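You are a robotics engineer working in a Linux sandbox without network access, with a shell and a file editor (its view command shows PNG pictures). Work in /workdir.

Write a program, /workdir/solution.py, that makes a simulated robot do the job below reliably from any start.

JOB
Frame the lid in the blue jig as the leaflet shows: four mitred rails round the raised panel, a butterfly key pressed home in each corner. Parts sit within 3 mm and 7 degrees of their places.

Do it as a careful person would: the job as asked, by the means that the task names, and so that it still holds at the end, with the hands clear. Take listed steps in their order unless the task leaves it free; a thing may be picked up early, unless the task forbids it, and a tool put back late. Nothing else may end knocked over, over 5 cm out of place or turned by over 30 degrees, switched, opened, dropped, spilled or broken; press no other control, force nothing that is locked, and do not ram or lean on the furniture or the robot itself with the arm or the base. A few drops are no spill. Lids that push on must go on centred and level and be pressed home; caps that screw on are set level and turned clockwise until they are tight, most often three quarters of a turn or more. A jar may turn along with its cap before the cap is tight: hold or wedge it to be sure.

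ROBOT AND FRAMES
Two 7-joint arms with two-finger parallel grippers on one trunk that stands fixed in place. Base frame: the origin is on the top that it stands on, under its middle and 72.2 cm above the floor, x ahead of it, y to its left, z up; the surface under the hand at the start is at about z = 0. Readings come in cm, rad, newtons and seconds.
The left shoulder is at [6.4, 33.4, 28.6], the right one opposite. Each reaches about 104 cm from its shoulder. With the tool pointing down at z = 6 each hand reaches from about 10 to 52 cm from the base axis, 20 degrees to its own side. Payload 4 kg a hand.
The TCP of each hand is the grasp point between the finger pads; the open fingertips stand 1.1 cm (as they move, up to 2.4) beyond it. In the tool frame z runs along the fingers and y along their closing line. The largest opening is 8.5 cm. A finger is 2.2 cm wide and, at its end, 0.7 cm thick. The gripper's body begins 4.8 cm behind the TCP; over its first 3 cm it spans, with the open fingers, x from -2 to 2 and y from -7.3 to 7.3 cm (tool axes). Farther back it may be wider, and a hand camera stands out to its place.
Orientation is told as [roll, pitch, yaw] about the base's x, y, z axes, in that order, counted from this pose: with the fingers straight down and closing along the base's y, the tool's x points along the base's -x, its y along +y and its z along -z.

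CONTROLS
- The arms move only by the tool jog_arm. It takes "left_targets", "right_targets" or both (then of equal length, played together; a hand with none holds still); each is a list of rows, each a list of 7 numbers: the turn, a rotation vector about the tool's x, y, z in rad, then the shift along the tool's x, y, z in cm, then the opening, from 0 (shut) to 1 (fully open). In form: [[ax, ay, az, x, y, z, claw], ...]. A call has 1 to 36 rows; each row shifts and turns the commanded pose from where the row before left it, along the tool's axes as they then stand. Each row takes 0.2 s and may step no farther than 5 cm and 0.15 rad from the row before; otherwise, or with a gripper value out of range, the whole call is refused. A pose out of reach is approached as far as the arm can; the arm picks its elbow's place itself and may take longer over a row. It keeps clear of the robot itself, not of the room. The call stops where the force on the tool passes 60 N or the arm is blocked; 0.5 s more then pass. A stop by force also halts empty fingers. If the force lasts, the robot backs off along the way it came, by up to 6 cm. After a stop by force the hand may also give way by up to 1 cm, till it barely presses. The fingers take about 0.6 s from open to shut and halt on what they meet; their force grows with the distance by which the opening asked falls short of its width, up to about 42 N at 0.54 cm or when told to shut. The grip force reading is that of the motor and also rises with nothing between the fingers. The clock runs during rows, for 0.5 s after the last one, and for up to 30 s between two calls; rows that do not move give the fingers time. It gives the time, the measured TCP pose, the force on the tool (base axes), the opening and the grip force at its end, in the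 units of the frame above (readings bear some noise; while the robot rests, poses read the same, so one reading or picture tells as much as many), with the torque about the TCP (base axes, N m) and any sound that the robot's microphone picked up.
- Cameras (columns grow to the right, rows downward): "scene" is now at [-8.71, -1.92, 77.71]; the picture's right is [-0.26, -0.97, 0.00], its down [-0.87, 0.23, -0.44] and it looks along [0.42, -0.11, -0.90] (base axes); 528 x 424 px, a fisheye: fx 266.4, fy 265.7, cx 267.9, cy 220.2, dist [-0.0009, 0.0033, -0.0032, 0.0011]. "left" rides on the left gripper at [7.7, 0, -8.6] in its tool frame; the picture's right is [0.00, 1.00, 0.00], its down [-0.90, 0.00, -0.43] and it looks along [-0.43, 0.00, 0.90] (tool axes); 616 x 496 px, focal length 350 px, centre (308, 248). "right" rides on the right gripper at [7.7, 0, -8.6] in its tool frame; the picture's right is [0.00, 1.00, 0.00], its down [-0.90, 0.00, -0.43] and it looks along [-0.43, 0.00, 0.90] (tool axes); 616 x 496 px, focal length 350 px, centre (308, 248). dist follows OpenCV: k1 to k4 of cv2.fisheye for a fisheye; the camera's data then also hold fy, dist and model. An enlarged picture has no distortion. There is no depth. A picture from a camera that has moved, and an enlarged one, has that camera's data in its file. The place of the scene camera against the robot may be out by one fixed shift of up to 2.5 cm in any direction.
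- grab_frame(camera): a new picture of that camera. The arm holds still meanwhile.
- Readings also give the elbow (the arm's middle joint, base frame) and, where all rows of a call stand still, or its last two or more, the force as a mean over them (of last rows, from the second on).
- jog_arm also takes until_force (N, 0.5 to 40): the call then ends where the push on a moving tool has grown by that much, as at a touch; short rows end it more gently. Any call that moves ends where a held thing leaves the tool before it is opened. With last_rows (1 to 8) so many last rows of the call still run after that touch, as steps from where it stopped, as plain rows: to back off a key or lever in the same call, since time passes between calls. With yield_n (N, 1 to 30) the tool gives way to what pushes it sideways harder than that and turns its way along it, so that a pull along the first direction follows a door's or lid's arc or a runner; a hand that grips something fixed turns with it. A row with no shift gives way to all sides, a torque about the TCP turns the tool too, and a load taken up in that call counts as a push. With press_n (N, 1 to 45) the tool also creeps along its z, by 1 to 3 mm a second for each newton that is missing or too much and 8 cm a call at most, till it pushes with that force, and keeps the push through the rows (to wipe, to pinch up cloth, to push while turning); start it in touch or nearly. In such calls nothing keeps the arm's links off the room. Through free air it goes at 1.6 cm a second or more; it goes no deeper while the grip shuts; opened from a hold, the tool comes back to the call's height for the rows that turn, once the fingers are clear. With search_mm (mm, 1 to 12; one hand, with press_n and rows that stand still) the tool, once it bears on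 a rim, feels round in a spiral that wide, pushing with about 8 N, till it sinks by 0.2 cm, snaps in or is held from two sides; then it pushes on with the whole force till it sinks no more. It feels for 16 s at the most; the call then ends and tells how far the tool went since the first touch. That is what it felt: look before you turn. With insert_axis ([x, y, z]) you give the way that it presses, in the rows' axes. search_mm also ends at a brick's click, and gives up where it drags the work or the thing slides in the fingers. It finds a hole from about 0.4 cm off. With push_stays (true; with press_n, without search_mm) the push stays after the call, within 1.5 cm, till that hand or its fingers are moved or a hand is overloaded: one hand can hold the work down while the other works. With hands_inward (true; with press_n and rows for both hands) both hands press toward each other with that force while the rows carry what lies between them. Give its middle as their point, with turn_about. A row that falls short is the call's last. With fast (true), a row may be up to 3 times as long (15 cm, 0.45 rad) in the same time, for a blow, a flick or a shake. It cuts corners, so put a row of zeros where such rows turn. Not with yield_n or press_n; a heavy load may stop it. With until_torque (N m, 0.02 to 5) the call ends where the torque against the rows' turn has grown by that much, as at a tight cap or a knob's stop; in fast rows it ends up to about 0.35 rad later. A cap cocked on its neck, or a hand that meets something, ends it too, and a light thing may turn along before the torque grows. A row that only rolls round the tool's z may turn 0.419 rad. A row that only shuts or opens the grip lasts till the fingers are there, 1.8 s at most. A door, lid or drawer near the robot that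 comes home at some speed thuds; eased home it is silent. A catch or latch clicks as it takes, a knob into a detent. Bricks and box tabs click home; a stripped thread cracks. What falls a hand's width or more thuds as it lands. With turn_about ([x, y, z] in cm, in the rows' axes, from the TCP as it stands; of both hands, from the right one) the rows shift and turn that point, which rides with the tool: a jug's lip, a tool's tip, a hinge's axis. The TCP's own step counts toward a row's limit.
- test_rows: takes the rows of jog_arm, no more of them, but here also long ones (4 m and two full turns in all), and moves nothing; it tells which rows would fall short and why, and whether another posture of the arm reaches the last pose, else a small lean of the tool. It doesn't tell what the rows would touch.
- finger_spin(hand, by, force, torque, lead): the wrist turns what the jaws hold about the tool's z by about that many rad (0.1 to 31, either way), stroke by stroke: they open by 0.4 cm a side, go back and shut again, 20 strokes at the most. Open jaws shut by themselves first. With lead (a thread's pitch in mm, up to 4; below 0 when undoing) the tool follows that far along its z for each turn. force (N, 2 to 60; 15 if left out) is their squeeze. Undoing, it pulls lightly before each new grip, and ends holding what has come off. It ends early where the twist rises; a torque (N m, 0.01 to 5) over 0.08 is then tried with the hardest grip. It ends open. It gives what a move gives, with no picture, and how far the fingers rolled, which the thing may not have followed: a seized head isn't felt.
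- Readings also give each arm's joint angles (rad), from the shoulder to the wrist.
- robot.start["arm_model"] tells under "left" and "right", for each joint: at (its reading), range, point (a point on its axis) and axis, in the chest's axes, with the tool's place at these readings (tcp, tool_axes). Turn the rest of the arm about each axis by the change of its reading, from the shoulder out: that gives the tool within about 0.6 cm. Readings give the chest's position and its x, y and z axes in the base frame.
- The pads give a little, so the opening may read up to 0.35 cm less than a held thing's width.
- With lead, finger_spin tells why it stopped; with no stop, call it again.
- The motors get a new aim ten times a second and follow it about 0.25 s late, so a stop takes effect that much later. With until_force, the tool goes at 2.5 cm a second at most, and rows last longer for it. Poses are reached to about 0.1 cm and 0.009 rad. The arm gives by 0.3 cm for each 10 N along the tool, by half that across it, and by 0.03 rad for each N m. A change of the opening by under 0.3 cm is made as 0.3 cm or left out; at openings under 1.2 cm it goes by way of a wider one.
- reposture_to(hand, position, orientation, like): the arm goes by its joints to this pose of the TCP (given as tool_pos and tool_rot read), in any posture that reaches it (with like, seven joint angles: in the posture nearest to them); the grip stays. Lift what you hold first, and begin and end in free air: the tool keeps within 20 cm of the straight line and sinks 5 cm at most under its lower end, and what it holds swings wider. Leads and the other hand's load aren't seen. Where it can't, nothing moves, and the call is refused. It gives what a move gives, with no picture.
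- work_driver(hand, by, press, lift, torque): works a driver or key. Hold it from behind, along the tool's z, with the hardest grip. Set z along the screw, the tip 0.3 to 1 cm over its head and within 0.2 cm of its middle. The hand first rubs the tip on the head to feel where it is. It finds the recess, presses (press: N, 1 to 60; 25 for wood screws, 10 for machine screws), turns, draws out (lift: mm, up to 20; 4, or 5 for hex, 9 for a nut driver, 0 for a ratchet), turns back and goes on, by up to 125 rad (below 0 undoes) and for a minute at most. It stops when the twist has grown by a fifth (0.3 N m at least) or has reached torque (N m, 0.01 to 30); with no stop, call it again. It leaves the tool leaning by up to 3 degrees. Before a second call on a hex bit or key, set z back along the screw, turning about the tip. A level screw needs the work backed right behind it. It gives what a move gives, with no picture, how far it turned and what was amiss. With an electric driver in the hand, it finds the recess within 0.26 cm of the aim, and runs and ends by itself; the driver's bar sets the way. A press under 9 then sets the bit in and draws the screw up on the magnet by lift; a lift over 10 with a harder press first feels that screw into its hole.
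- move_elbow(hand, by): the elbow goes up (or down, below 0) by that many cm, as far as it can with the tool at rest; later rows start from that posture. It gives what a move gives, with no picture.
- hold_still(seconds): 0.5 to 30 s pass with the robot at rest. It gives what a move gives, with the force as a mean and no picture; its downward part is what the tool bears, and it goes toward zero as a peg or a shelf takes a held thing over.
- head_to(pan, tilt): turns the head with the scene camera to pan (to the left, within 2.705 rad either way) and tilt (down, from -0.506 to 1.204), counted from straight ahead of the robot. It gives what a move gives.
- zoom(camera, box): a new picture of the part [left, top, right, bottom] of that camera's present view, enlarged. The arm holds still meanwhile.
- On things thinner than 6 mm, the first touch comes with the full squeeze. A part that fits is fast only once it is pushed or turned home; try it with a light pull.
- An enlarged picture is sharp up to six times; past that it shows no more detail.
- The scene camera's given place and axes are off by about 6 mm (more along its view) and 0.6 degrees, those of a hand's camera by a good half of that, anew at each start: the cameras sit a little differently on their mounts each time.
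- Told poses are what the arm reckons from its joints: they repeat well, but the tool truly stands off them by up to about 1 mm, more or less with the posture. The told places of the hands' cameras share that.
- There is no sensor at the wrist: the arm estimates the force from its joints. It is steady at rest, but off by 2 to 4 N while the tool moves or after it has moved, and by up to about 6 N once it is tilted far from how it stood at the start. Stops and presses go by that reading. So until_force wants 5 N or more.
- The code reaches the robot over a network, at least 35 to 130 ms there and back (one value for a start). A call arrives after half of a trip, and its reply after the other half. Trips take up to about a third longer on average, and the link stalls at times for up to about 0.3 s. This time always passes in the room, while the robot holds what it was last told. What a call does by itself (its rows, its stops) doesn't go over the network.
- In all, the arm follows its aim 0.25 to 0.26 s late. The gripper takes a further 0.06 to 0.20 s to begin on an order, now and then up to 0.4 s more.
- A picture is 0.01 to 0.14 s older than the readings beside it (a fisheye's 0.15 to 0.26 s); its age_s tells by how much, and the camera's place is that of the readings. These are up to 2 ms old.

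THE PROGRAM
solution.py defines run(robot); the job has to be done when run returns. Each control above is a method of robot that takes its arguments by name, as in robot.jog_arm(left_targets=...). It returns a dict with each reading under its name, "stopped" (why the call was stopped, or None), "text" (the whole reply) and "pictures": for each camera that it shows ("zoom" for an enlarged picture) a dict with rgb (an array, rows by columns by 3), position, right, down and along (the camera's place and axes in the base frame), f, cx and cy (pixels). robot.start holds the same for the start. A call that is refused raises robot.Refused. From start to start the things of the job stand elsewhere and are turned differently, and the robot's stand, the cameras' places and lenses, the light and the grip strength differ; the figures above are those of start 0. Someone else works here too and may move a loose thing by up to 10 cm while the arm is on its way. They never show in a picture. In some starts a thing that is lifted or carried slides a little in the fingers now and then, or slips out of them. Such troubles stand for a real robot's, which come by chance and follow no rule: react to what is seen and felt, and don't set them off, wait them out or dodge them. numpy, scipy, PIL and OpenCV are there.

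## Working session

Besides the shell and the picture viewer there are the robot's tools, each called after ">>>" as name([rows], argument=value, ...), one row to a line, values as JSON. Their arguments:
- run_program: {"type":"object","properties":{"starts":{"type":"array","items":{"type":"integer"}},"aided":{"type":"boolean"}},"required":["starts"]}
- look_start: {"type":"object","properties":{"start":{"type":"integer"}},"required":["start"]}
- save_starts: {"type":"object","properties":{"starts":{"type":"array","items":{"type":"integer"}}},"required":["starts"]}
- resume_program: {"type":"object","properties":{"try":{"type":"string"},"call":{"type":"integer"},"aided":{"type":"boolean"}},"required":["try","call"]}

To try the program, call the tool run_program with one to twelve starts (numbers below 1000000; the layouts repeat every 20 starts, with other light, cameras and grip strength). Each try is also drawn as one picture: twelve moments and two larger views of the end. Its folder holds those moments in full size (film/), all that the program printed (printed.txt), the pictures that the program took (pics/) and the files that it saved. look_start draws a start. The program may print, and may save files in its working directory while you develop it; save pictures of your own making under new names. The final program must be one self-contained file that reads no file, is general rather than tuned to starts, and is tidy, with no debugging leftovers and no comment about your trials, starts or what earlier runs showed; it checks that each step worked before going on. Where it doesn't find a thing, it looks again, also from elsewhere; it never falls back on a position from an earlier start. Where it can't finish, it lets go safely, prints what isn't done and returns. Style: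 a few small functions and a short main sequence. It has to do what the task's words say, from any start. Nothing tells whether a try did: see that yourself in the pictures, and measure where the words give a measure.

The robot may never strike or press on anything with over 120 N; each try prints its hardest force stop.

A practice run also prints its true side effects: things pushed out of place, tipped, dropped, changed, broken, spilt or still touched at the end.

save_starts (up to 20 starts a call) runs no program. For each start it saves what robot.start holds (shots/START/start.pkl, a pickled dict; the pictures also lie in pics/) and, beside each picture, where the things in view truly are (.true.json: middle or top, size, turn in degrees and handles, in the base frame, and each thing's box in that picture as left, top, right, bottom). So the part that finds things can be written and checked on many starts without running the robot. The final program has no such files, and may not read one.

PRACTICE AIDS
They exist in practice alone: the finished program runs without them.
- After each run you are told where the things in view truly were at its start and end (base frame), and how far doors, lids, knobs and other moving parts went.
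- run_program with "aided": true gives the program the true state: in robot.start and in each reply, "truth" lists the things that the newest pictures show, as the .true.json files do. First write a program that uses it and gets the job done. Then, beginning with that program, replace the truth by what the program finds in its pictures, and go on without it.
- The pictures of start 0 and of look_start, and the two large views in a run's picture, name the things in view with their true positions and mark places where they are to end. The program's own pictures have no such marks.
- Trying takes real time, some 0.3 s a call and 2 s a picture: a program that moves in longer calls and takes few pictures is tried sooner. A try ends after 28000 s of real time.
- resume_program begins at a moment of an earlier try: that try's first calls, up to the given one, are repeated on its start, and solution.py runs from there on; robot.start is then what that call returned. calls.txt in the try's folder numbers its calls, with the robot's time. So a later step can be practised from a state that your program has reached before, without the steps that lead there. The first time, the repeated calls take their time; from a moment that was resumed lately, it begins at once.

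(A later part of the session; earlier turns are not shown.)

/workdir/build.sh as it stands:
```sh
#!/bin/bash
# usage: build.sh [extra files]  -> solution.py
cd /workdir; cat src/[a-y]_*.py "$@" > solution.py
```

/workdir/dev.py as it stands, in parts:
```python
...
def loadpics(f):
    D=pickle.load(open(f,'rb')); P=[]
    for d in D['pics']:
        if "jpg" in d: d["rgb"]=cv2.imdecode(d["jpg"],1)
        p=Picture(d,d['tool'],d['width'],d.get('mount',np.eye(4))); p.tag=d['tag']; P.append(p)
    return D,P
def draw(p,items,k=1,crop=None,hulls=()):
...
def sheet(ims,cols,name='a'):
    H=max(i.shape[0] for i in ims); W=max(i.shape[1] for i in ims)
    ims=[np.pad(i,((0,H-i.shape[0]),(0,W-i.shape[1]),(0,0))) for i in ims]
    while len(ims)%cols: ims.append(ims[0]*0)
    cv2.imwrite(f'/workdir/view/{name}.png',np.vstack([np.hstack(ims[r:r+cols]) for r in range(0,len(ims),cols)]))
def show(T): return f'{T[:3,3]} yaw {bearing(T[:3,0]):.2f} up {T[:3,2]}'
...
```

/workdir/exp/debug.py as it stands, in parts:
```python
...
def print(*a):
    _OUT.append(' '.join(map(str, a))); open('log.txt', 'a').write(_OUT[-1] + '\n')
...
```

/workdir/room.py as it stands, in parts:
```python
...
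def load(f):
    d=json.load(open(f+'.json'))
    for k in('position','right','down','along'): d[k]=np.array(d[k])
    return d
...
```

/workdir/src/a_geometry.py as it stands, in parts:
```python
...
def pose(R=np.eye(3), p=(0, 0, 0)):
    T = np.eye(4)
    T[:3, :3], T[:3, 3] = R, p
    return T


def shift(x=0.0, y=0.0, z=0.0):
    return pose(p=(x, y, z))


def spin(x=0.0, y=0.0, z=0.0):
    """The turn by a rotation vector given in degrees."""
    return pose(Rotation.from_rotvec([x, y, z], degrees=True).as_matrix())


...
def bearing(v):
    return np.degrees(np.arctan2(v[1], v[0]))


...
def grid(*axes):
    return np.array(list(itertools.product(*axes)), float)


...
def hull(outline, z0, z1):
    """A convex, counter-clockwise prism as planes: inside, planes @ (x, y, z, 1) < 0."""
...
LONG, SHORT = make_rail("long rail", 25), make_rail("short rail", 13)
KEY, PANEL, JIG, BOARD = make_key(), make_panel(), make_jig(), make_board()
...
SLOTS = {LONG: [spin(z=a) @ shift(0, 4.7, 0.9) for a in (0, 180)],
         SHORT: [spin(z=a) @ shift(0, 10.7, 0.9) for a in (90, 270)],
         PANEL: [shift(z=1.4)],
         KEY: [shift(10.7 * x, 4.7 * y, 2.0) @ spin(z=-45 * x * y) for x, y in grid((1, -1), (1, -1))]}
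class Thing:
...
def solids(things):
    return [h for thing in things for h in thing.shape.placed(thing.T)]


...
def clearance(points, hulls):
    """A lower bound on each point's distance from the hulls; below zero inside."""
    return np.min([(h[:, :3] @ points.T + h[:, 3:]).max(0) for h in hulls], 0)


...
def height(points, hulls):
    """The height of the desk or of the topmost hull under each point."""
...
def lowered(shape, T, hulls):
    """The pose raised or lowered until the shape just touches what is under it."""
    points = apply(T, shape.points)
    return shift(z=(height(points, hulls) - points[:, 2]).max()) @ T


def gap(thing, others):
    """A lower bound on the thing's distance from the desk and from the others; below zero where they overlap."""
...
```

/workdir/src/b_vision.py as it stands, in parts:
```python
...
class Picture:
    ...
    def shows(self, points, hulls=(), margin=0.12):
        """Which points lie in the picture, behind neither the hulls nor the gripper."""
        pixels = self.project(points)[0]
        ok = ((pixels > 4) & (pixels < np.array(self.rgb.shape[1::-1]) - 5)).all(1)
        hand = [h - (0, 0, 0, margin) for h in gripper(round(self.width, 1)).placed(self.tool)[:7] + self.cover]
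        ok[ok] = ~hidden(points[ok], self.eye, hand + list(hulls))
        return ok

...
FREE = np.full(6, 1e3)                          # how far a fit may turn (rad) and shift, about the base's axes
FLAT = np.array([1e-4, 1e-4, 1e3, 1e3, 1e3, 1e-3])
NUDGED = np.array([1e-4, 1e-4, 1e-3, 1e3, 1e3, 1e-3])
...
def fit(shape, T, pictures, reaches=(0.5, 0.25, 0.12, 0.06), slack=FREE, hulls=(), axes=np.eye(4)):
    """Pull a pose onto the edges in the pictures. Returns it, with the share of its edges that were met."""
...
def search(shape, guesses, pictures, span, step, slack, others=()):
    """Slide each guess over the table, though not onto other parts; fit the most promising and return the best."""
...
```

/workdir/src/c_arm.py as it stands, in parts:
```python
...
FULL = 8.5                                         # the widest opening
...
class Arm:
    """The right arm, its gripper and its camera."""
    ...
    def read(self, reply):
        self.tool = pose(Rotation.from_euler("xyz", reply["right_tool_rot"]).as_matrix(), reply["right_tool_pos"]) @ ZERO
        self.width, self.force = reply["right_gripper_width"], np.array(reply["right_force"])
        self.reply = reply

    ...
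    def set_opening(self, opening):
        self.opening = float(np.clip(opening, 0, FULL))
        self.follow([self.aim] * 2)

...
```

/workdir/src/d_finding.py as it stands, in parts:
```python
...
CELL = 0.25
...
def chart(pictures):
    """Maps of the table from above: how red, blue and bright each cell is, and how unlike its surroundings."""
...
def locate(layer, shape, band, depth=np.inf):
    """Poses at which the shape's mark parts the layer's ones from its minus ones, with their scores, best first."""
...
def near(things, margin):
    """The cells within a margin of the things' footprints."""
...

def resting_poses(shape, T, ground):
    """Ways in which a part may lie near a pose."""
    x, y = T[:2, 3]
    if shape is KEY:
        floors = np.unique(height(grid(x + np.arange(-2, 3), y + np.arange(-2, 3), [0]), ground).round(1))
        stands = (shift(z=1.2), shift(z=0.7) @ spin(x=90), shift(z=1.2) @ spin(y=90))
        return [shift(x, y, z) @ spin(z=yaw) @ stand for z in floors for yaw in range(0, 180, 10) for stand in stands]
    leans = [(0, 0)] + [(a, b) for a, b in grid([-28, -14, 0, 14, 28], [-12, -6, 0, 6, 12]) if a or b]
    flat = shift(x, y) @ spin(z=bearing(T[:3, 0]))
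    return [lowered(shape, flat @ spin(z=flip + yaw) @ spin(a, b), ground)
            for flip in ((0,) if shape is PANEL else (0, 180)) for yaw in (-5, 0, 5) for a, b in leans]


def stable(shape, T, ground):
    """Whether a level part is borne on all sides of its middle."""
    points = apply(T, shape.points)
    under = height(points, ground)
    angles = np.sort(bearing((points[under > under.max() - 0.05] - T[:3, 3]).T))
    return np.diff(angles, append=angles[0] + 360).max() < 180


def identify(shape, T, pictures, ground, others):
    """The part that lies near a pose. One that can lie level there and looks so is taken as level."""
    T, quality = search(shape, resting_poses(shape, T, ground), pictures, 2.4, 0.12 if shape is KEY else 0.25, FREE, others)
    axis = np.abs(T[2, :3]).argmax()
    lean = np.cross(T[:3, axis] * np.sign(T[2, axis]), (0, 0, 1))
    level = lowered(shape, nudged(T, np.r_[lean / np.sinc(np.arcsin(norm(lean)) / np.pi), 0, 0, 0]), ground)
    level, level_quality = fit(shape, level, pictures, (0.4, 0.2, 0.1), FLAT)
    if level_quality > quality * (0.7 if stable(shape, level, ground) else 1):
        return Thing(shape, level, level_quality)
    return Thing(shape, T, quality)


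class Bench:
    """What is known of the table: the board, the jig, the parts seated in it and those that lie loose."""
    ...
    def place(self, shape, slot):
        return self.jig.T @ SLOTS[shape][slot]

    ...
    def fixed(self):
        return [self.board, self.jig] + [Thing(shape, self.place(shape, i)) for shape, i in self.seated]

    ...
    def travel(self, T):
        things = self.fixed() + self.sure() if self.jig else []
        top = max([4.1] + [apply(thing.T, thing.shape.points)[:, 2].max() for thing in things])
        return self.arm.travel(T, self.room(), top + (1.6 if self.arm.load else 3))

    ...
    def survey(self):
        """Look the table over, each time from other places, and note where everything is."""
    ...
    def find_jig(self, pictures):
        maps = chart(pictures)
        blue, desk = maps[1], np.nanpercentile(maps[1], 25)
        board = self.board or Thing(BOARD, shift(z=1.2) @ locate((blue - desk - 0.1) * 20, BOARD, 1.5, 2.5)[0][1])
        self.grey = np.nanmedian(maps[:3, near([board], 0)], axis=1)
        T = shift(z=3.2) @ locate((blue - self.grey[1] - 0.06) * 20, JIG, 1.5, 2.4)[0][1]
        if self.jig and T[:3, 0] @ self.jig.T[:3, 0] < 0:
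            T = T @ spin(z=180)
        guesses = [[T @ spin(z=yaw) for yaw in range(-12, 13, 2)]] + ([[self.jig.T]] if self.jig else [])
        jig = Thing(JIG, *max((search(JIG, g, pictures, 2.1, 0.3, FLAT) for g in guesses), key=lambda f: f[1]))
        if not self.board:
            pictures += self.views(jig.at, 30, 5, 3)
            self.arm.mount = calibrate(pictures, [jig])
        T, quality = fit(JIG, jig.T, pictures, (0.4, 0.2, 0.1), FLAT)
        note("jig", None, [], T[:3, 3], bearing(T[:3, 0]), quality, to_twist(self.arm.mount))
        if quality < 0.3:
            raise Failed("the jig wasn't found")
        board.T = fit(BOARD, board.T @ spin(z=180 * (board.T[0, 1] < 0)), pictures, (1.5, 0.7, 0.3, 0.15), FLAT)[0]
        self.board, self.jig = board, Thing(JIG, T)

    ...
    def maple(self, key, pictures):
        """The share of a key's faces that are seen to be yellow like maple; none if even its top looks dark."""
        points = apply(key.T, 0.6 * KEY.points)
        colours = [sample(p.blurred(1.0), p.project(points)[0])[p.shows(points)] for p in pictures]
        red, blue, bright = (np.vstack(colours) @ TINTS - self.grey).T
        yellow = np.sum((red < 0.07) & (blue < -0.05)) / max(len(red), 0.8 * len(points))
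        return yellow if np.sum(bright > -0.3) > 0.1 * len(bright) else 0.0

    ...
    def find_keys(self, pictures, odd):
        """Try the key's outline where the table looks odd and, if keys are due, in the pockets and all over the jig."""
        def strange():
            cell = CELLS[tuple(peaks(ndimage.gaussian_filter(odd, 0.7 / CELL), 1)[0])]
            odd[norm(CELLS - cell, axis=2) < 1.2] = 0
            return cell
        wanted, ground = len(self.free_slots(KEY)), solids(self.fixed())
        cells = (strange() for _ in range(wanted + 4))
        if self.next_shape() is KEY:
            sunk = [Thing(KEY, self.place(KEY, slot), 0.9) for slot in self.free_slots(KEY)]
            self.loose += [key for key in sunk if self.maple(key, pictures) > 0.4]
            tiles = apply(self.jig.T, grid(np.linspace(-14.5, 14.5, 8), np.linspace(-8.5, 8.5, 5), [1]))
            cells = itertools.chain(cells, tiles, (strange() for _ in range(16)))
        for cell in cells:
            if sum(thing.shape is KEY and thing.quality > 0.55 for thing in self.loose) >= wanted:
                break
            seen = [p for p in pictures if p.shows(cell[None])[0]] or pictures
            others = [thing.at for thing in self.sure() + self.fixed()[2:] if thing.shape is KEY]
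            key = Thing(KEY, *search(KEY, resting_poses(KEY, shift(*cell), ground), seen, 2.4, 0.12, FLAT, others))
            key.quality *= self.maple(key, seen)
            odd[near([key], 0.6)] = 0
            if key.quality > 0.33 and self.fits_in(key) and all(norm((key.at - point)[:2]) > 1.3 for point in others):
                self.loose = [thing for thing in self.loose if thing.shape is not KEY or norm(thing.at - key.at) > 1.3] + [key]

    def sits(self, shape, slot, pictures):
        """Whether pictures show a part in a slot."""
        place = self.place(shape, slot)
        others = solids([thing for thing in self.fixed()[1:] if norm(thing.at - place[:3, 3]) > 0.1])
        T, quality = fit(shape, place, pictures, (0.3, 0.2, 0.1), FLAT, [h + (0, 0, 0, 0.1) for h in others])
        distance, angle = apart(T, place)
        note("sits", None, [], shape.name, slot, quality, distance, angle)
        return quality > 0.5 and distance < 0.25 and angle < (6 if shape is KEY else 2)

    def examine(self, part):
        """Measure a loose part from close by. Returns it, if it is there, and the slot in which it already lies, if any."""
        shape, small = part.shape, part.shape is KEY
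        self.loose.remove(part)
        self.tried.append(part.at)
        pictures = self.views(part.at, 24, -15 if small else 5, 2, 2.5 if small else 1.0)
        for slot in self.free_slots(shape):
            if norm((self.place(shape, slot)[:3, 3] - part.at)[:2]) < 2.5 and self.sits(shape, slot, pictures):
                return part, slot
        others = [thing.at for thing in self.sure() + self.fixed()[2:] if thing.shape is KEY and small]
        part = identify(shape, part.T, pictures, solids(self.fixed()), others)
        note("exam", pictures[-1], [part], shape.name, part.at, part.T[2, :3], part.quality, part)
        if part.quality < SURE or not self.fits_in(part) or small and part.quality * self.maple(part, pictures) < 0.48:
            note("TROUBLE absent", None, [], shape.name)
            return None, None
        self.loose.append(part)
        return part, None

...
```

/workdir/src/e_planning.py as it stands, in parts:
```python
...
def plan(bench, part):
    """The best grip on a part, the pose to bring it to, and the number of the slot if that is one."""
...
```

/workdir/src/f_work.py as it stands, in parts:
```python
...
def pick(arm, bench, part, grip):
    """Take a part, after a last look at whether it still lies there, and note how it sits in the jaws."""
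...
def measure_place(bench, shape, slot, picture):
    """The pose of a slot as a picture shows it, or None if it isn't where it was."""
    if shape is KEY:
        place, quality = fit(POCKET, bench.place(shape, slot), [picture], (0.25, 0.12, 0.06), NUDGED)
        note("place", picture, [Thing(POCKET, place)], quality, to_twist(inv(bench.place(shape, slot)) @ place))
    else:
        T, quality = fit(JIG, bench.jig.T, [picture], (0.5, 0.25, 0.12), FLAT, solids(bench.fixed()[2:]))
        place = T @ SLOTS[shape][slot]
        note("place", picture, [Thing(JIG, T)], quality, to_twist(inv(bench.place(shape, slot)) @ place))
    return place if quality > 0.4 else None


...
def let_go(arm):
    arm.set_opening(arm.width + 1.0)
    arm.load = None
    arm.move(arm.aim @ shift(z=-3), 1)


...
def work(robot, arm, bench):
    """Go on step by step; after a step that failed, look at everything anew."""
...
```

View /workdir/view/a.png

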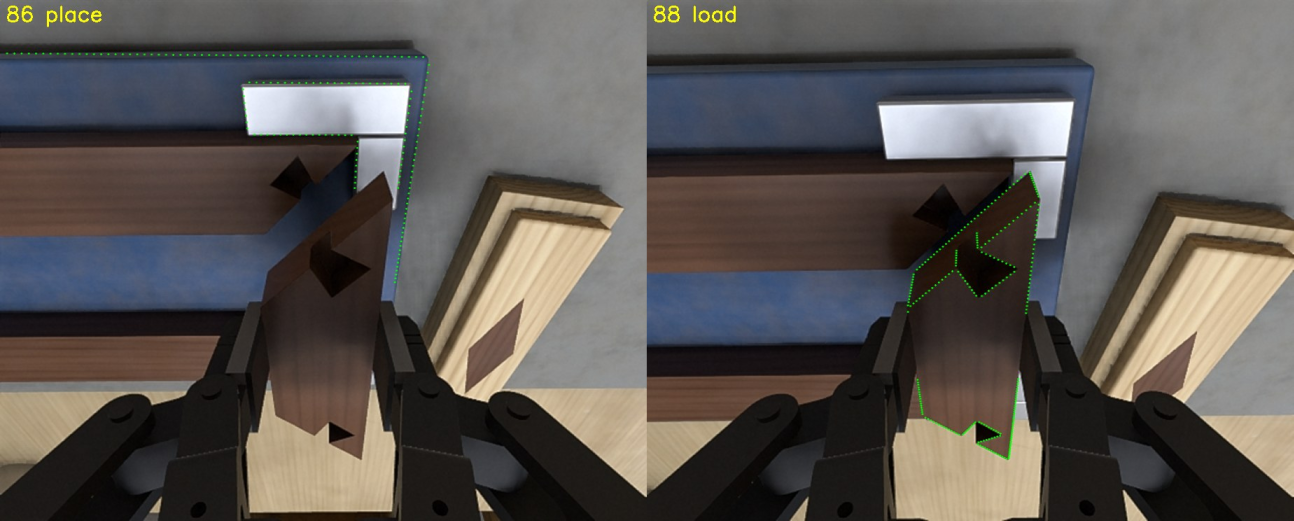

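```bash
cd /workdir; grep -h " place " runs/02[12]_start*/log.txt | grep -v 'r\[ *-*0\. *-*0\. *-*0\.0*\]' | sed 's/.*r\[//; s/\].*//' | awk '{print $3}' | sort -g | awk '{a[NR]=$1} END{print NR,a[1],a[2],a[int(NR*.1)],a[int(NR*.5)],a[int(NR*.9)],a[NR-1],a[NR]}'
python - <<'E'
p='src/d_finding.py'; s=open(p).read()
i=s.index('def resting_poses'); j=s.index('def stable')
s=s[:i]+'''def key_poses(point, ground, leaning=False):
    """Ways in which a key may stand, or else lean, on any of the floors near a point."""
    floors = np.unique(height(grid(*(v + np.arange(-2, 3) for v in point[:2]), [0]), ground).round(1))
    tilts = [turn for a in (range(15, 90, 15) if leaning else [90]) for turn in (spin(x=a), spin(y=a), spin(x=90) @ spin(z=a))]
    stands = [lowered(KEY, turn, []) for turn in (tilts if leaning else [np.eye(4), *tilts[:2]])]
    yaws = range(0, 360, 12) if leaning else range(0, 180, 10)
    return [shift(*point[:2], z) @ spin(z=yaw) @ stand for z in floors for yaw in yaws for stand in stands]


def resting_poses(shape, T, ground):
    """Ways in which a rail or the panel may lie near a pose."""
    leans = [(0, 0)] + [(a, b) for a, b in grid([-28, -14, 0, 14, 28], [-12, -6, 0, 6, 12]) if a or b]
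    flat = shift(*T[:2, 3]) @ spin(z=bearing(T[:3, 0]))
    return [lowered(shape, flat @ spin(z=flip + yaw) @ spin(a, b), ground)
            for flip in ((0,) if shape is PANEL else (0, 180)) for yaw in (-5, 0, 5) for a, b in leans]


'''+s[j:]
s=s.replace('''    T, quality = search(shape, resting_poses(shape, T, ground), pictures, 2.4, 0.12 if shape is KEY else 0.25, FREE, others)
''','''    if shape is KEY:
        fits = [search(KEY, key_poses(T[:3, 3], ground), pictures, 2.4, 0.12, FREE, others)]
        if fits[0][1] < 0.65:
            fits.append(search(KEY, key_poses(T[:3, 3], ground, leaning=True), pictures, 2.4, 0.15, FREE, others))
    else:
        fits = [search(shape, resting_poses(shape, T, ground), pictures, 2.4, 0.25, FREE)]
    T, quality = max(fits, key=lambda f: f[1])
''')
s=s.replace("resting_poses(KEY, shift(*cell), ground)","key_poses(cell, ground)")
s=s.replace('''        return quality > 0.5 and distance < 0.25 and angle < (6 if shape is KEY else 2)''',
'''        if shape is KEY:
            return quality > 0.4 and distance < 0.25 and angle < 6 and self.maple(Thing(KEY, T), pictures) > 0.5
        return quality > 0.48 and distance < 0.25 and angle < 2''')
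s=s.replace("part.quality * self.maple(part, pictures) < 0.48","part.quality * self.maple(part, pictures) < 0.55")
open(p,'w').write(s)
p='src/f_work.py'; s=open(p).read()
s=s.replace("(0.5, 0.25, 0.12), FLAT, solids(bench.fixed()[2:]))\n        place","(0.5, 0.25, 0.12), NUDGED, solids(bench.fixed()[2:]))\n        place")
open(p,'w').write(s)
E
grep -n NUDGED src/f_work.py | cut -c1-120
cat > t9.py <<'E'
from dev import *
class FakeArm: mount=np.eye(4)
D,P=loadpics('runs/022_start8/data.pkl')
b=Bench(FakeArm()); b.views=lambda *a:P[4:7]
b.find_jig(P[:4]); b.seated=[(s,i) for s in (LONG,SHORT,PANEL) for i in range(len(SLOTS[s]))]+[(KEY,i) for i in range(3)]
ims=[]
for c in (283,341,406,288,351,312,293,459):
    e=[e for e in D['log'] if e['call']==c and e['tag']=='exam'][0]; T=e['things'][0][1]; S=P[e['id']-1:e['id']+1]
    t0=time.time(); k=identify(KEY,shift(.5,-.5)@T,S,solids(b.fixed()),[]); print(c,k.at,k.T[2,:3],round(k.quality,2),round(b.maple(k,S),2),round(gap(k,b.fixed()),2),round(time.time()-t0))
    ims.append(draw(S[1],[(KEY,k.T)],1.5,crop=(T[:3,3],105)))
sheet(ims,4)
E
python t9.py
```

```text
54 a -0.86 -0.35 -0.05 0.08 0.17 0.51
42:        T, quality = fit(KEY, arm.tool @ held, [picture], (0.3, 0.15, 0.08), NUDGED)
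64:        place, quality = fit(POCKET, bench.place(shape, slot), [picture], (0.25, 0.12, 0.06), NUDGED)
67:        T, quality = fit(JIG, bench.jig.T, [picture], (0.5, 0.25, 0.12), NUDGED, solids(bench.fixed()[2:]))
283 [ 20.704 -31.043   1.216] [0.602 0.798 0.01 ] 0.78 1.0 -0.08 2
341 [ 20.715 -31.067   1.263] [0.606 0.795 0.012] 0.77 1.0 -0.03 2
406 [ 20.7   -31.086   1.209] [0.608 0.794 0.012] 0.79 1.0 -0.09 2
288 [ 43.5   -32.033   5.895] [0.058 0.974 0.22 ] 0.49 1.0 -0.49 2
351 [ 43.563 -31.866   6.266] [-0.116  0.969  0.217] 0.5 1.0 -0.5 2
312 [ 32.705 -22.166   6.699] [-0.  1.  0.] 0.35 0.94 0.0 2
293 [ 39.104 -28.695   5.37 ] [-0.1    0.995 -0.   ] 0.43 0.72 -0.46 2
459 [ 43.549 -32.013   5.914] [0.01  0.978 0.209] 0.51 1.0 -0.48 2
```

View /workdir/view/a.png

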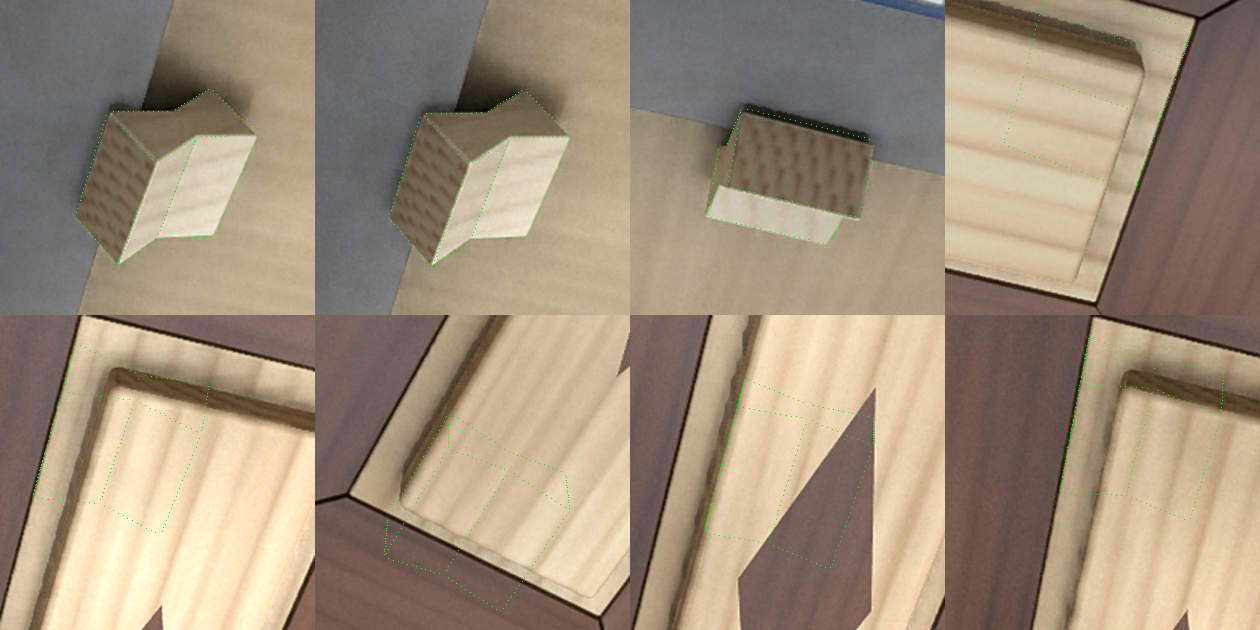

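```bash
cd /workdir; python - <<'E'
p='src/d_finding.py'; s=open(p).read()
s=s.replace('''        fits = [search(KEY, key_poses(T[:3, 3], ground), pictures, 2.4, 0.12, FREE, others)]
        if fits[0][1] < 0.65:
            fits.append(search(KEY, key_poses(T[:3, 3], ground, leaning=True), pictures, 2.4, 0.15, FREE, others))
''','''        fits = [search(KEY, key_poses(T[:3, 3], ground, leaning), pictures, 2.4, 0.12, FREE, others) for leaning in (False, True)]
''')
open(p,'w').write(s)
E
grep -n -E "press|exam   key" runs/022_start13/log.txt | head -3; grep -n -E "^(19[0-9]|20[0-9])" runs/022_start13/calls.txt | cut -c1-100 | head -5; head -3 runs/022_start13/calls.txt | cut -c1-100
cat > exp/e2.py <<'E'


def run(robot):
    import time
    rng = np.random.default_rng(int(time.time()))
    robot.start["pictures"] = robot.grab_frame(camera="right")["pictures"]
    arm = Arm(robot); bench = Bench(arm)
    arm.set_opening(FULL)
    bench.seated = [(s, i) for s in (LONG, SHORT, PANEL) for i in range(len(SLOTS[s]))]
    bench.survey()
    for n, key in enumerate(sorted(bench.loose, key=lambda k: -k.quality)[:4]):
        try:
            arm.set_opening(FULL)
            part, _ = bench.examine(key)
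            grip, goal, slot = plan(bench, part)
            pick(arm, bench, part, grip)
            spot = bench.place(KEY, n) @ shift(*rng.normal(0, [0.5, 0.5, 0]) * DROP[n]) @ shift(z=rng.uniform(2.6, 4.2)) @ spin(z=rng.uniform(-30, 30))
            T = min((spot @ spin(z=a) @ inv(arm.load.T) for a in (0, 180)), key=strain)
            if grip.up != 2: T = shift(*spot[:3, 3] - arm.aim[:3, 3] + (0, 0, 1)) @ arm.aim
            bench.travel(T)
            arm.set_opening(FULL); arm.load = None
        except Failed as e:
            print("setup:", e); let_go(arm)
    bench.loose.clear()
    print("TROUBLE ---- dropped")
    print("framed", work(robot, arm, bench))
DROP = [0.6, 2, 5, 8]
E
./build.sh exp/e2.py exp/debug.py; python -c "import solution"
```

```text
81:189 press  -0.03 [-5.5  0.3 13.1]
82:195 exam   key [ 63.49 -44.34   2.4 ] [-0. -0.  1.] 0.82 TRUE d=[-0.01 -0.04 -0.  ] tilt 0
93:216 press  -0.06 [-9.4 -4.8 34.5]
190:190 331.9 s jog_arm
191:191 333.6 s jog_arm
192:192 336.6 s jog_arm
193:193 336.7 s zoom
194:194 341.9 s jog_arm
1 1.4 s reposture_to
2 4.6 s reposture_to
3 6.6 s reposture_to
```

>>> resume_program(try="022_start13", call=190, aided=true)

```text
start 13: the program crashed; ended at 370 s after 17 calls; force stops 0; side effects: none; picture: runs/023_start13/film.png
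truly, at the start (base frame, cm): blue framing jig middle [38.3, -27.0, 2.7], turned 127.0 degrees; long mitred rail middle [22.8, -13.3, 2.1], turned 45.0 degrees; short mitred rail middle [8.3, -7.4, 2.1], turned 45.0 degrees; long mitred rail middle [17.7, -8.2, 2.1], turned 45.0 degrees; short mitred rail middle [29.2, 8.1, 1.9], turned 169.0 degrees; raised pine panel middle [50.9, -44.6, 2.6], turned 45.0 degrees; maple butterfly key middle [53.9, -60.8, 2.4], turned 32.0 degrees; maple butterfly key middle [64.4, -63.9, 1.2], turned -58.0 degrees; maple butterfly key middle [63.5, -44.3, 2.4], turned 88.0 degrees; maple butterfly key middle [68.0, -50.8, 2.4], turned -133.0 degrees; framed lid leaflet middle [58.7, -6.4, 13.3], turned -45.0 degrees; lid parts board middle [39.2, -25.8, 0.6], turned -45.0 degrees
truly, at the end (base frame, cm): blue framing jig middle [38.3, -27.0, 2.7], turned 127.0 degrees; long mitred rail middle [42.1, -24.2, 4.1], turned 127.0 degrees; short mitred rail middle [44.8, -35.6, 4.1], turned 38.0 degrees; long mitred rail middle [34.6, -29.9, 4.1], turned -53.0 degrees; short mitred rail middle [31.8, -18.5, 4.1], turned -143.0 degrees; raised pine panel middle [38.3, -27.0, 4.6], turned -52.0 degrees; maple butterfly key middle [53.9, -60.8, 2.4], turned 32.0 degrees; lid parts board middle [39.2, -25.8, 0.6], turned -45.0 degrees; framed lid leaflet middle [58.7, -6.4, 13.3], turned -45.0 degrees
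calls 17 pics 7 real s 509 cpu 3 {'grab_frame': 10, 'jog_arm': 18, 'reposture_to': 22} reach: 0 surveys: 1
Traceback (most recent call last):
  File "solution.py", line 1244, in run
    try: _run(_Spy(robot))
         ~~~~^^^^^^^^^^^^^
  File "solution.py", line 1174, in run
    bench.survey()
    ~~~~~~~~~~~~^^
  File "solution.py", line 757, in survey
    self.find_jig(pictures)
    ~~~~~~~~~~~~~^^^^^^^^^^
  File "solution.py", line 778, in find_jig
    raise Failed("the jig wasn't found")
<run_path>.Failed: the jig wasn't found
```

```bash
cd /workdir; cat runs/023_start13/log.txt | cut -c1-150; cat > t9.py <<'E'
from dev import *
D,P=loadpics('runs/023_start13/data.pkl')
maps=chart(P[:4]); blue=maps[1]; desk=np.nanpercentile(blue,25)
L=locate((blue - desk - 0.1) * 20, BOARD, 1.5, 2.5); print([(round(s,2),show(T)) for s,T in L[:2]])
board=Thing(BOARD,shift(z=1.2)@L[0][1]); grey=np.nanmedian(maps[:3, near([board], 0)], axis=1); print(grey,desk)
L=locate((blue - grey[1] - 0.06) * 20, JIG, 1.5, 2.4); print([(round(s,2),show(T)) for s,T in L[:3]])
f=lambda m:cv2.cvtColor(np.uint8(np.clip(np.nan_to_num(m)*127+127,0,255)),cv2.COLOR_GRAY2BGR)
sheet([f((blue - desk - 0.1) * 20),f((blue - grey[1] - 0.06) * 20)]+[draw(p,[],0.78) for p in P[:4]],3)
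E
python t9.py
```

```text
 17 jig    [ 29.87 -25.97   3.2 ] -142.52 0.28 r[ 0.   -0.33 -0.13] t[-0.178 -0.228  0.604]
calls 17 pics 7 real s 509 cpu 3 {'grab_frame': 10, 'jog_arm': 18, 'reposture_to': 22}
[(np.float32(0.67), '[ 39. -26.   0.] yaw -48.00 up [0. 0. 1.]'), (np.float32(0.46), '[ 33.5 -20.    0. ] yaw 132.00 up [0. 0. 1.]')]
[-0.017 -0.12   5.187] -0.3763729598673573
[(np.float32(0.35), '[ 30.   -24.75   0.  ] yaw -144.00 up [0. 0. 1.]'), (np.float32(0.33), '[ 38.25 -35.5    0.  ] yaw 36.00 up [0. 0. 1.]'), (np.float32(0.32), '[ 50.5 -16.5   0. ] yaw -52.00 up [0. 0. 1.]')]
```

View /workdir/view/a.png

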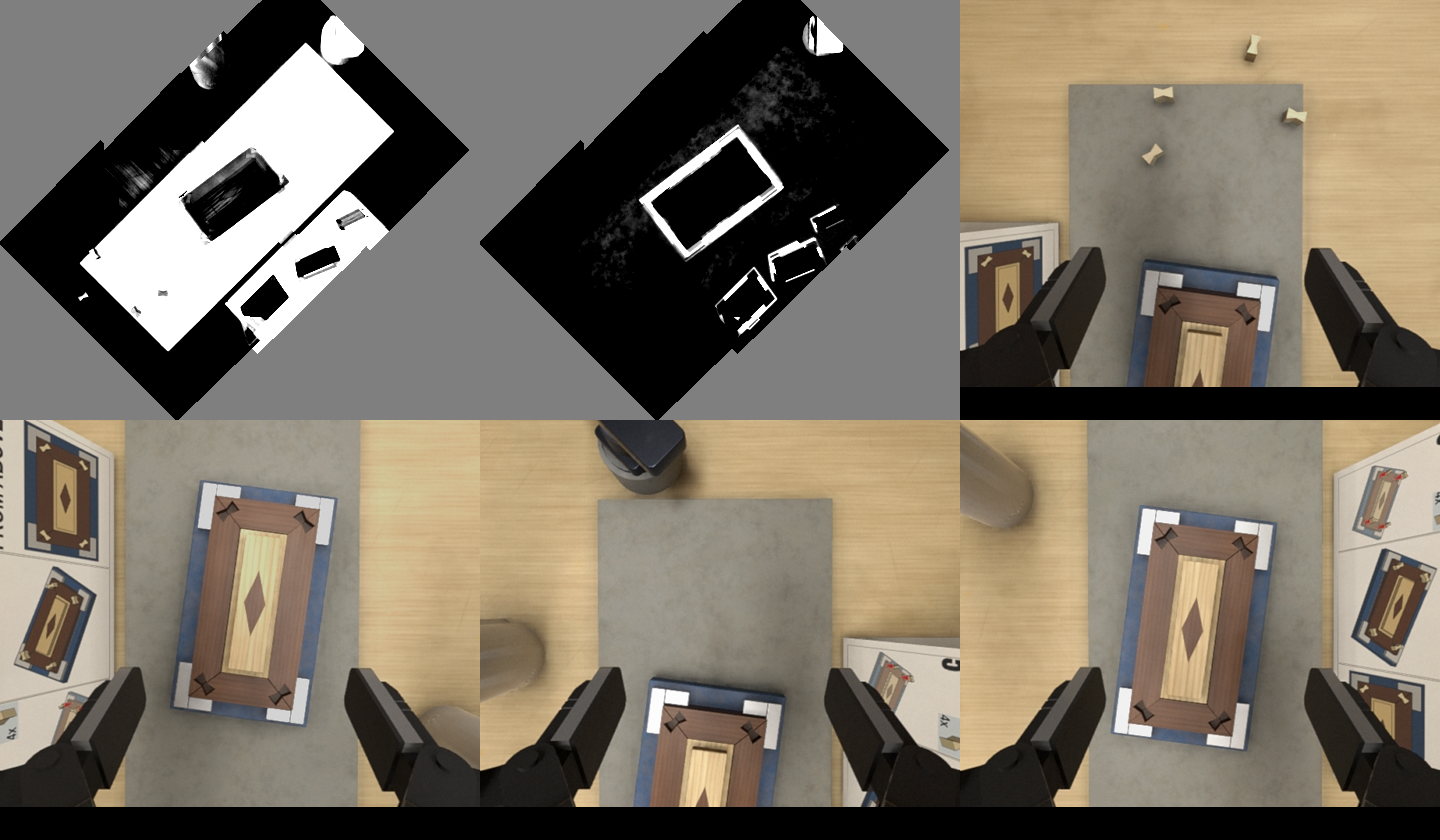

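```bash
cd /workdir; cat > t9.py <<'E'
from dev import *
D,P=loadpics('runs/023_start13/data.pkl')
maps=chart(P[:4]); blue=maps[1]
layer=(blue+0.12-0.06)*20
shape,band,depth=JIG,1.5,2.4
reach = np.ceil((norm(shape.half) + band) / CELL)
ticks = np.arange(-reach, reach + 1) * CELL
outside = clearance(grid(ticks, ticks, [0]), [hull(shape.mark, -99, 99)]).reshape(len(ticks), -1)
inner, outer = (outside < 0) & (outside > -depth), (outside > 0) & (outside < band)
kernel, layer = (inner / inner.sum() - outer / outer.sum()) / 2, np.nan_to_num(layer).clip(-1, 1).astype(np.float32)
for yaw in (120,124,128,132,48,52,56):
    k=cv2.warpAffine(kernel, cv2.getRotationMatrix2D((reach, reach), yaw, 1), kernel.shape)
    s=cv2.filter2D(layer, -1, k, borderType=cv2.BORDER_CONSTANT); print(yaw,s.max(),s[188:196,228:236].max(),k.sum())
k=cv2.warpAffine(kernel, cv2.getRotationMatrix2D((reach, reach), 128, 1), kernel.shape)
r=int(reach); a=layer[192-r:193+r,232-r:233+r]
im=np.uint8(np.dstack([a*127+127,(k>0)*255,(k<0)*255])); sheet([cv2.resize(im,None,fx=4,fy=4)],1)
E
python t9.py
```

```text
120 0.2549469 0.14607382 2.6733379883001063e-05
124 0.315903 0.19208525 1.0052849264748781e-05
128 0.32255992 0.18715099 3.951745729788639e-05
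132 0.25920498 0.16675252 8.240812979749823e-05
48 0.22310714 0.030816384 9.00674435229884e-05
52 0.181142 0.02841399 4.717677102336268e-05
56 0.15389964 0.032704048 -1.5537571011896983e-05
```

View /workdir/view/a.png

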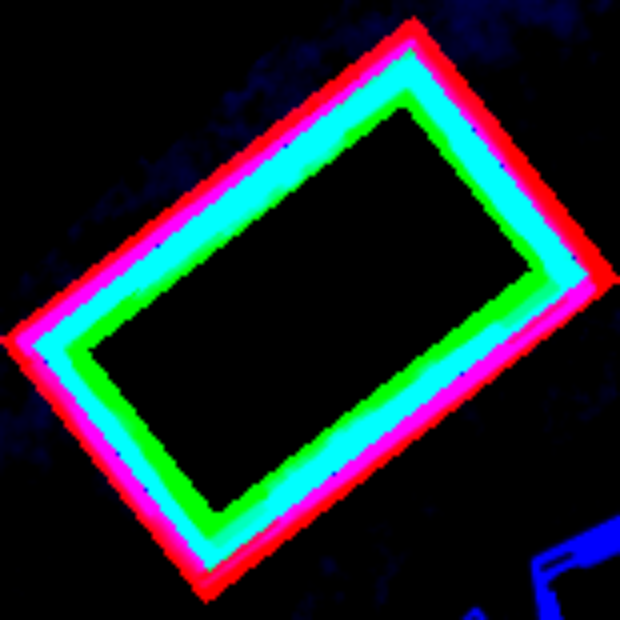

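```bash
cd /workdir; python - <<'E'
p='src/d_finding.py'; s=open(p).read()
s=s.replace('''        maps = chart(pictures)
        blue, desk = maps[1], np.nanpercentile(maps[1], 25)
        board = self.board or Thing(BOARD, shift(z=1.2) @ locate((blue - desk - 0.1) * 20, BOARD, 1.5, 2.5)[0][1])
        self.grey = np.nanmedian(maps[:3, near([board], 0)], axis=1)
        T = shift(z=3.2) @ locate((blue - self.grey[1] - 0.06) * 20, JIG, 1.5, 2.4)[0][1]
''','''        red, blue, bright, _ = chart(pictures)
        unlike_desk = blue - np.nanpercentile(blue, 25) - 0.1
        board = self.board or Thing(BOARD, shift(z=1.2) @ locate(unlike_desk * 20, BOARD, 1.5, 2.5)[0][1])
        self.grey = np.nanmedian(np.array([red, blue, bright])[:, near([board], 0)], axis=1)
        jig_or_rail = np.maximum(blue - self.grey[1], (red - self.grey[0]) * bool(self.seated)) - 0.06
        T = shift(z=3.2) @ locate(jig_or_rail * 20, JIG, 1.5, 5)[0][1]
''')
open(p,'w').write(s)
E
cat > t9.py <<'E'
from dev import *
class FakeArm: mount=np.eye(4)
for run,seated in [('023_start13',1),('022_start13',0),('022_start3',0),('022_start16',0),('021_start6',0),('021_start1',0),('022_start19',0)]:
    D,P=loadpics(f'runs/{run}/data.pkl')
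    b=Bench(FakeArm()); b.views=lambda *a:P[4:7]; b.seated=[(LONG,0)]*seated
    b.find_jig(P[:4]); print(run,show(b.jig.T))
E
python t9.py; ./build.sh exp/e2.py exp/debug.py
```

```text
023_start13 [ 38.296 -27.085   3.198] yaw 127.52 up [ 0. -0.  1.]
022_start13 [ 38.29  -27.086   3.202] yaw 127.51 up [ 0. -0.  1.]
022_start3 [ 39.034 -24.812   3.19 ] yaw -135.96 up [-0.001 -0.001  1.   ]
022_start16 [ 42.074 -24.25    3.2  ] yaw 8.22 up [-0.  0.  1.]
021_start6 [ 39.157 -22.778   3.197] yaw -134.16 up [0. 0. 1.]
021_start1 [ 33.52  -31.502   3.202] yaw -45.08 up [-0.    -0.001  1.   ]
022_start19 [ 37.192 -27.969   3.197] yaw -45.04 up [-0. -0.  1.]
```

>>> resume_program(try="022_start13", call=190, aided=true)

```text
start 13: the program ran to its end; ended at 1087 s after 315 calls; force stops 0; side effects: none; picture: runs/024_start13/film.png
truly, at the start (base frame, cm): blue framing jig middle [38.3, -27.0, 2.7], turned 127.0 degrees; long mitred rail middle [22.8, -13.3, 2.1], turned 45.0 degrees; short mitred rail middle [8.3, -7.4, 2.1], turned 45.0 degrees; long mitred rail middle [17.7, -8.2, 2.1], turned 45.0 degrees; short mitred rail middle [29.2, 8.1, 1.9], turned 169.0 degrees; raised pine panel middle [50.9, -44.6, 2.6], turned 45.0 degrees; maple butterfly key middle [53.9, -60.8, 2.4], turned 32.0 degrees; maple butterfly key middle [64.4, -63.9, 1.2], turned -58.0 degrees; maple butterfly key middle [63.5, -44.3, 2.4], turned 88.0 degrees; maple butterfly key middle [68.0, -50.8, 2.4], turned -133.0 degrees; framed lid leaflet middle [58.7, -6.4, 13.3], turned -45.0 degrees; lid parts board middle [39.2, -25.8, 0.6], turned -45.0 degrees
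truly, at the end (base frame, cm): blue framing jig middle [38.3, -27.0, 2.7], turned 127.0 degrees; long mitred rail middle [42.1, -24.2, 4.1], turned 127.0 degrees; short mitred rail middle [44.9, -35.5, 4.1], turned 37.0 degrees; long mitred rail middle [34.6, -29.9, 4.1], turned -53.0 degrees; short mitred rail middle [31.8, -18.5, 4.1], turned -143.0 degrees; raised pine panel middle [38.4, -27.0, 4.6], turned -53.0 degrees; maple butterfly key middle [28.0, -21.4, 5.2], turned 83.0 degrees; maple butterfly key middle [41.1, -38.4, 5.2], turned -7.0 degrees; maple butterfly key middle [48.6, -32.7, 5.2], turned 82.0 degrees; lid parts board middle [39.2, -25.8, 0.6], turned -45.0 degrees; framed lid leaflet middle [58.7, -6.4, 13.3], turned -45.0 degrees
TROUBLE ---- dropped
192 TROUBLE absent key
206 TROUBLE absent key
220 TROUBLE absent key
Trying again: the key didn't go in
framed True
calls 315 pics 93 real s 1373 cpu 177 {'grab_frame': 40, 'jog_arm': 923, 'reposture_to': 156, 'zoom': 77, 'mov reach: 0 surveys: 6
```

```bash
cd /workdir; sed -n '/dropped/,$p' runs/024_start13/log.txt | grep -v -E ' (step|held|load|place|pick|grip|sits) ' | cut -c1-200
```

```text
TROUBLE ---- dropped
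 86 jig    [ 38.26 -27.11   3.2 ] -52.47 0.73 r[ 0.02 -0.43 -0.17] t[-0.133 -0.198  0.627]
 86 loose  (k [ 49. -33.   5.] 0.90) (k [ 51. -40.   2.] 0.54) (k [ 44. -32.   7.] 0.35) (k [28. -9.  2.] 0.44)
 95 press  -0.05 [-9.7 -2.  34.8]
101 exam   key [ 50.96 -39.81   2.4 ] [-1.  0.  0.] 0.61 TRUE d=[-0.04  0.09 -0.  ] tilt 90
101 plan   (1.40 3.00 0 1 -20) None
112 park   r[-0.03  0.02  0.19] t[ 0.101  0.102 -0.098] [-1.  -0.7  2.3]
119 exam   key [ 55.97 -42.88   2.4 ] [-0.  0.  1.] 0.69 TRUE d=[-0.03  0.02 -0.  ] tilt 180
119 plan   (2.40 4.00 2 0 0) 1
134 floor  r[ 0.04  0.1  -0.34] t[0.013 0.014 0.183] [-2.2  0.1  2.4] 0.37
140 press  -0.05 [-9.9  0.1 35.6]
146 exam   key [28.19 -8.85  1.9 ] [-0.  1. -0.] 0.64 TRUE d=[-0.01 -0.15  0.  ] tilt 90
146 plan   (2.40 4.00 1 0 -20) None
157 park   r[-0.13  0.14  0.01] t[ 0.031 -0.012  0.237] [-3.7  1.4  4.7]
164 exam   key [28.48 -2.52  2.4 ] [ 0. -0.  1.] 0.62 TRUE d=[-0.02 -0.12  0.  ] tilt 0
164 plan   (2.40 4.00 2 0 0) 2
180 floor  r[ 0.17 -0.3  -0.06] t[-0.002 -0.037  0.15 ] [-3.1 -0.6  1.9] 0.29
186 press  -0.05 [-9.3 -5.3 34.7]
192 exam   key [ 44.19 -30.56   7.64] [-0.89 -0.02  0.45] 0.50 TRUE d=[-4.41  2.14  2.44] tilt 0
192 TROUBLE absent key
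201 jig    [ 38.28 -27.08   3.2 ] -52.46 0.76 r[ 0.02 -0.43 -0.17] t[-0.133 -0.198  0.627]
201 loose  (k [ 44. -32.   7.] 0.36)
206 exam   key [ 44.22 -32.27   4.74] [-0.88 -0.03  0.48] 0.48 TRUE d=[-4.38  0.43 -0.46] tilt 0
206 TROUBLE absent key
215 jig    [ 38.31 -27.11   3.2 ] -52.47 0.72 r[ 0.02 -0.43 -0.17] t[-0.133 -0.198  0.627]
215 loose  (k [ 33. -22.   7.] 0.34)
220 exam   key [ 34.87 -21.06   5.59] [-0.    1.    0.06] 0.47 TRUE d=[-0.73 -5.36  0.39] tilt 0
220 TROUBLE absent key
229 jig    [ 38.29 -27.08   3.2 ] -52.45 0.76 r[ 0.02 -0.43 -0.17] t[-0.133 -0.198  0.627]
229 loose  (k [ 26. -15.   2.] 0.40) (k [ 44. -32.   7.] 0.35)
234 exam   key [ 25.61 -15.21   2.4 ] [ 0. -0.  1.] 0.65 TRUE d=[ 0.01 -0.11  0.  ] tilt 180
234 plan   (1.40 3.00 2 1 0) None
245 park   r[0.11 0.19 0.38] t[-0.047  0.015 -0.204] [-2.9  1.3  2.4]
252 exam   key [28.74 -2.58  2.4 ] [-0. -0.  1.] 0.61 TRUE d=[-0.06 -0.08  0.  ] tilt 180
252 plan   (2.40 4.00 2 0 0) 3
266 search r[0.36 0.69 0.48] t[0.065 0.325 0.595] [-1.6  0.9  2.9]
267 floor  r[0.36 0.69 0.48] t[0.053 0.334 0.595] [-1.3 -0.1  2.9] 1.06
Trying again: the key didn't go in
281 jig    [ 38.3 -27.1   3.2] -52.47 0.74 r[ 0.02 -0.43 -0.17] t[-0.133 -0.198  0.627]
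281 loose  (k [29. -3.  2.] 0.44)
286 exam   key [28.82 -2.62  2.4 ] [0. 0. 1.] 0.70 TRUE d=[ 0.02 -0.12  0.  ] tilt 180
286 plan   (2.40 4.00 2 0 0) 3
300 search r[0.08 0.   0.05] t[-0.029 -0.15  -0.197] [-2.8  1.2  4.1]
301 floor  r[0.08 0.   0.05] t[-0.029 -0.15  -0.197] [-2.6  1.1  3.6] 0.15
307 press  -0.06 [-4.8 -2.7 34.4]
315 end   
framed True
calls 315 pics 93 real s 1373 cpu 177 {'grab_frame': 40, 'jog_arm': 923, 'reposture_to': 156, 'zoom': 77, 'move_elbow': 1}
```

```bash
cd /workdir; cat > t9.py <<'E'
from dev import *
class FakeArm: mount=np.eye(4)
D,P=loadpics('runs/024_start13/data.pkl')
b=Bench(FakeArm()); b.views=lambda *a:P[4:7]
b.seated=[(s,i) for s in (LONG,SHORT,PANEL) for i in range(len(SLOTS[s]))]
b.find_jig(P[:4]); ims=[]
for tag in (86,201,215,229):
    S=[p for p in P if tag-8<int(p.tag)<=tag][-4:]
    cell=np.array([25.6,-15.2,2.6]); seen=[p for p in S if p.shows(cell[None])[0]]
    k=Thing(KEY,*search(KEY,key_poses(cell,solids(b.fixed())),seen,2.4,0.12,FLAT))
    print(tag,k.at,round(k.quality,2),round(b.maple(k,seen),2),[round(fit(KEY,k.T,[p],(0.2,0.1),FLAT)[1],2) for p in seen],[round(fit(KEY,k.T,[p],(0.2,0.1),FLAT,solids(b.fixed()))[1],2) for p in seen])
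    ims+=[draw(p,[(KEY,k.T)],4,crop=(cell,28)) for p in seen]+[np.zeros((10,10,3),np.uint8)]*(4-len(seen))
sheet(ims,4)
E
python t9.py
```

```text
86 [ 25.55  -15.236   2.4  ] 0.5 0.61 [0.48, 0.6, 0.55] [0.48, 0.6, 0.55]
201 [ 25.574 -15.191   2.4  ] 0.45 0.39 [0.59, 0.56, 0.4] [0.59, 0.56, 0.4]
215 [ 25.577 -15.243   2.4  ] 0.49 0.59 [0.52, 0.6, 0.51] [0.52, 0.6, 0.51]
229 [ 25.569 -15.212   2.4  ] 0.48 0.84 [0.5, 0.59, 0.49] [0.5, 0.59, 0.49]
```

View /workdir/view/a.png

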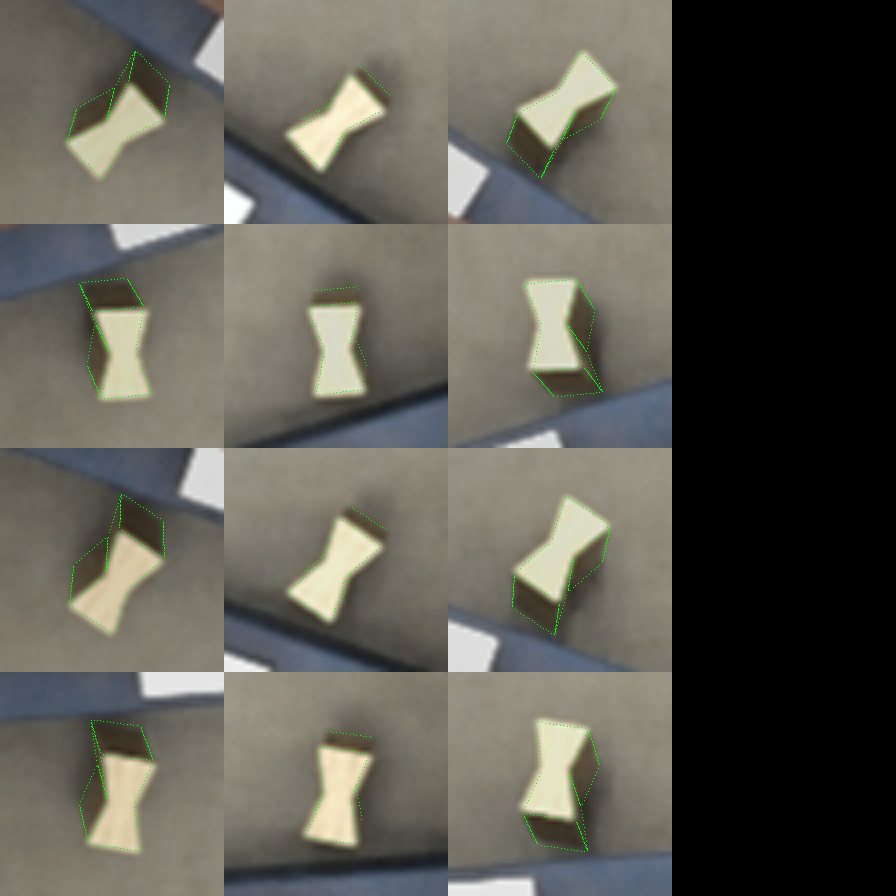

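```bash
cd /workdir; python - <<'E'
p='src/d_finding.py'; s=open(p).read()
s=s.replace('''"""The share of a key's faces that are seen to be yellow like maple; none if even its top looks dark."""''','''"""How well a key's colour suits maple, from 0 to 1: half of it should look yellow, and its top bright."""''')
s=s.replace("(blue < -0.05)) / max(len(red), 0.8 * len(points))","(blue < -0.03)) / max(len(red), len(points))")
s=s.replace("return yellow if np.sum","return min(1.0, 2 * yellow) if np.sum")
s=s.replace("self.maple(key, pictures) > 0.4]","self.maple(key, pictures) > 0.5]")
s=s.replace("grid(np.linspace(-14.5, 14.5, 8), np.linspace(-8.5, 8.5, 5), [1])","grid(np.linspace(-16, 16, 9), np.linspace(-10, 10, 6), [1])")
s=s.replace("part.quality * self.maple(part, pictures) < 0.55","part.quality * self.maple(part, pictures) < 0.53")
open(p,'w').write(s)
E
python t9.py; sed -i 's/^DROP = .*/DROP = [1.2, 1.5, 3, 6]/' exp/e2.py; ./build.sh exp/e2.py exp/debug.py
```

```text
86 [ 25.55  -15.236   2.4  ] 0.5 1.0 [0.48, 0.6, 0.55] [0.48, 0.6, 0.55]
201 [ 25.574 -15.191   2.4  ] 0.45 1.0 [0.59, 0.56, 0.4] [0.59, 0.56, 0.4]
215 [ 25.577 -15.243   2.4  ] 0.49 1.0 [0.52, 0.6, 0.51] [0.52, 0.6, 0.51]
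229 [ 25.569 -15.212   2.4  ] 0.48 1.0 [0.5, 0.59, 0.49] [0.5, 0.59, 0.49]
```

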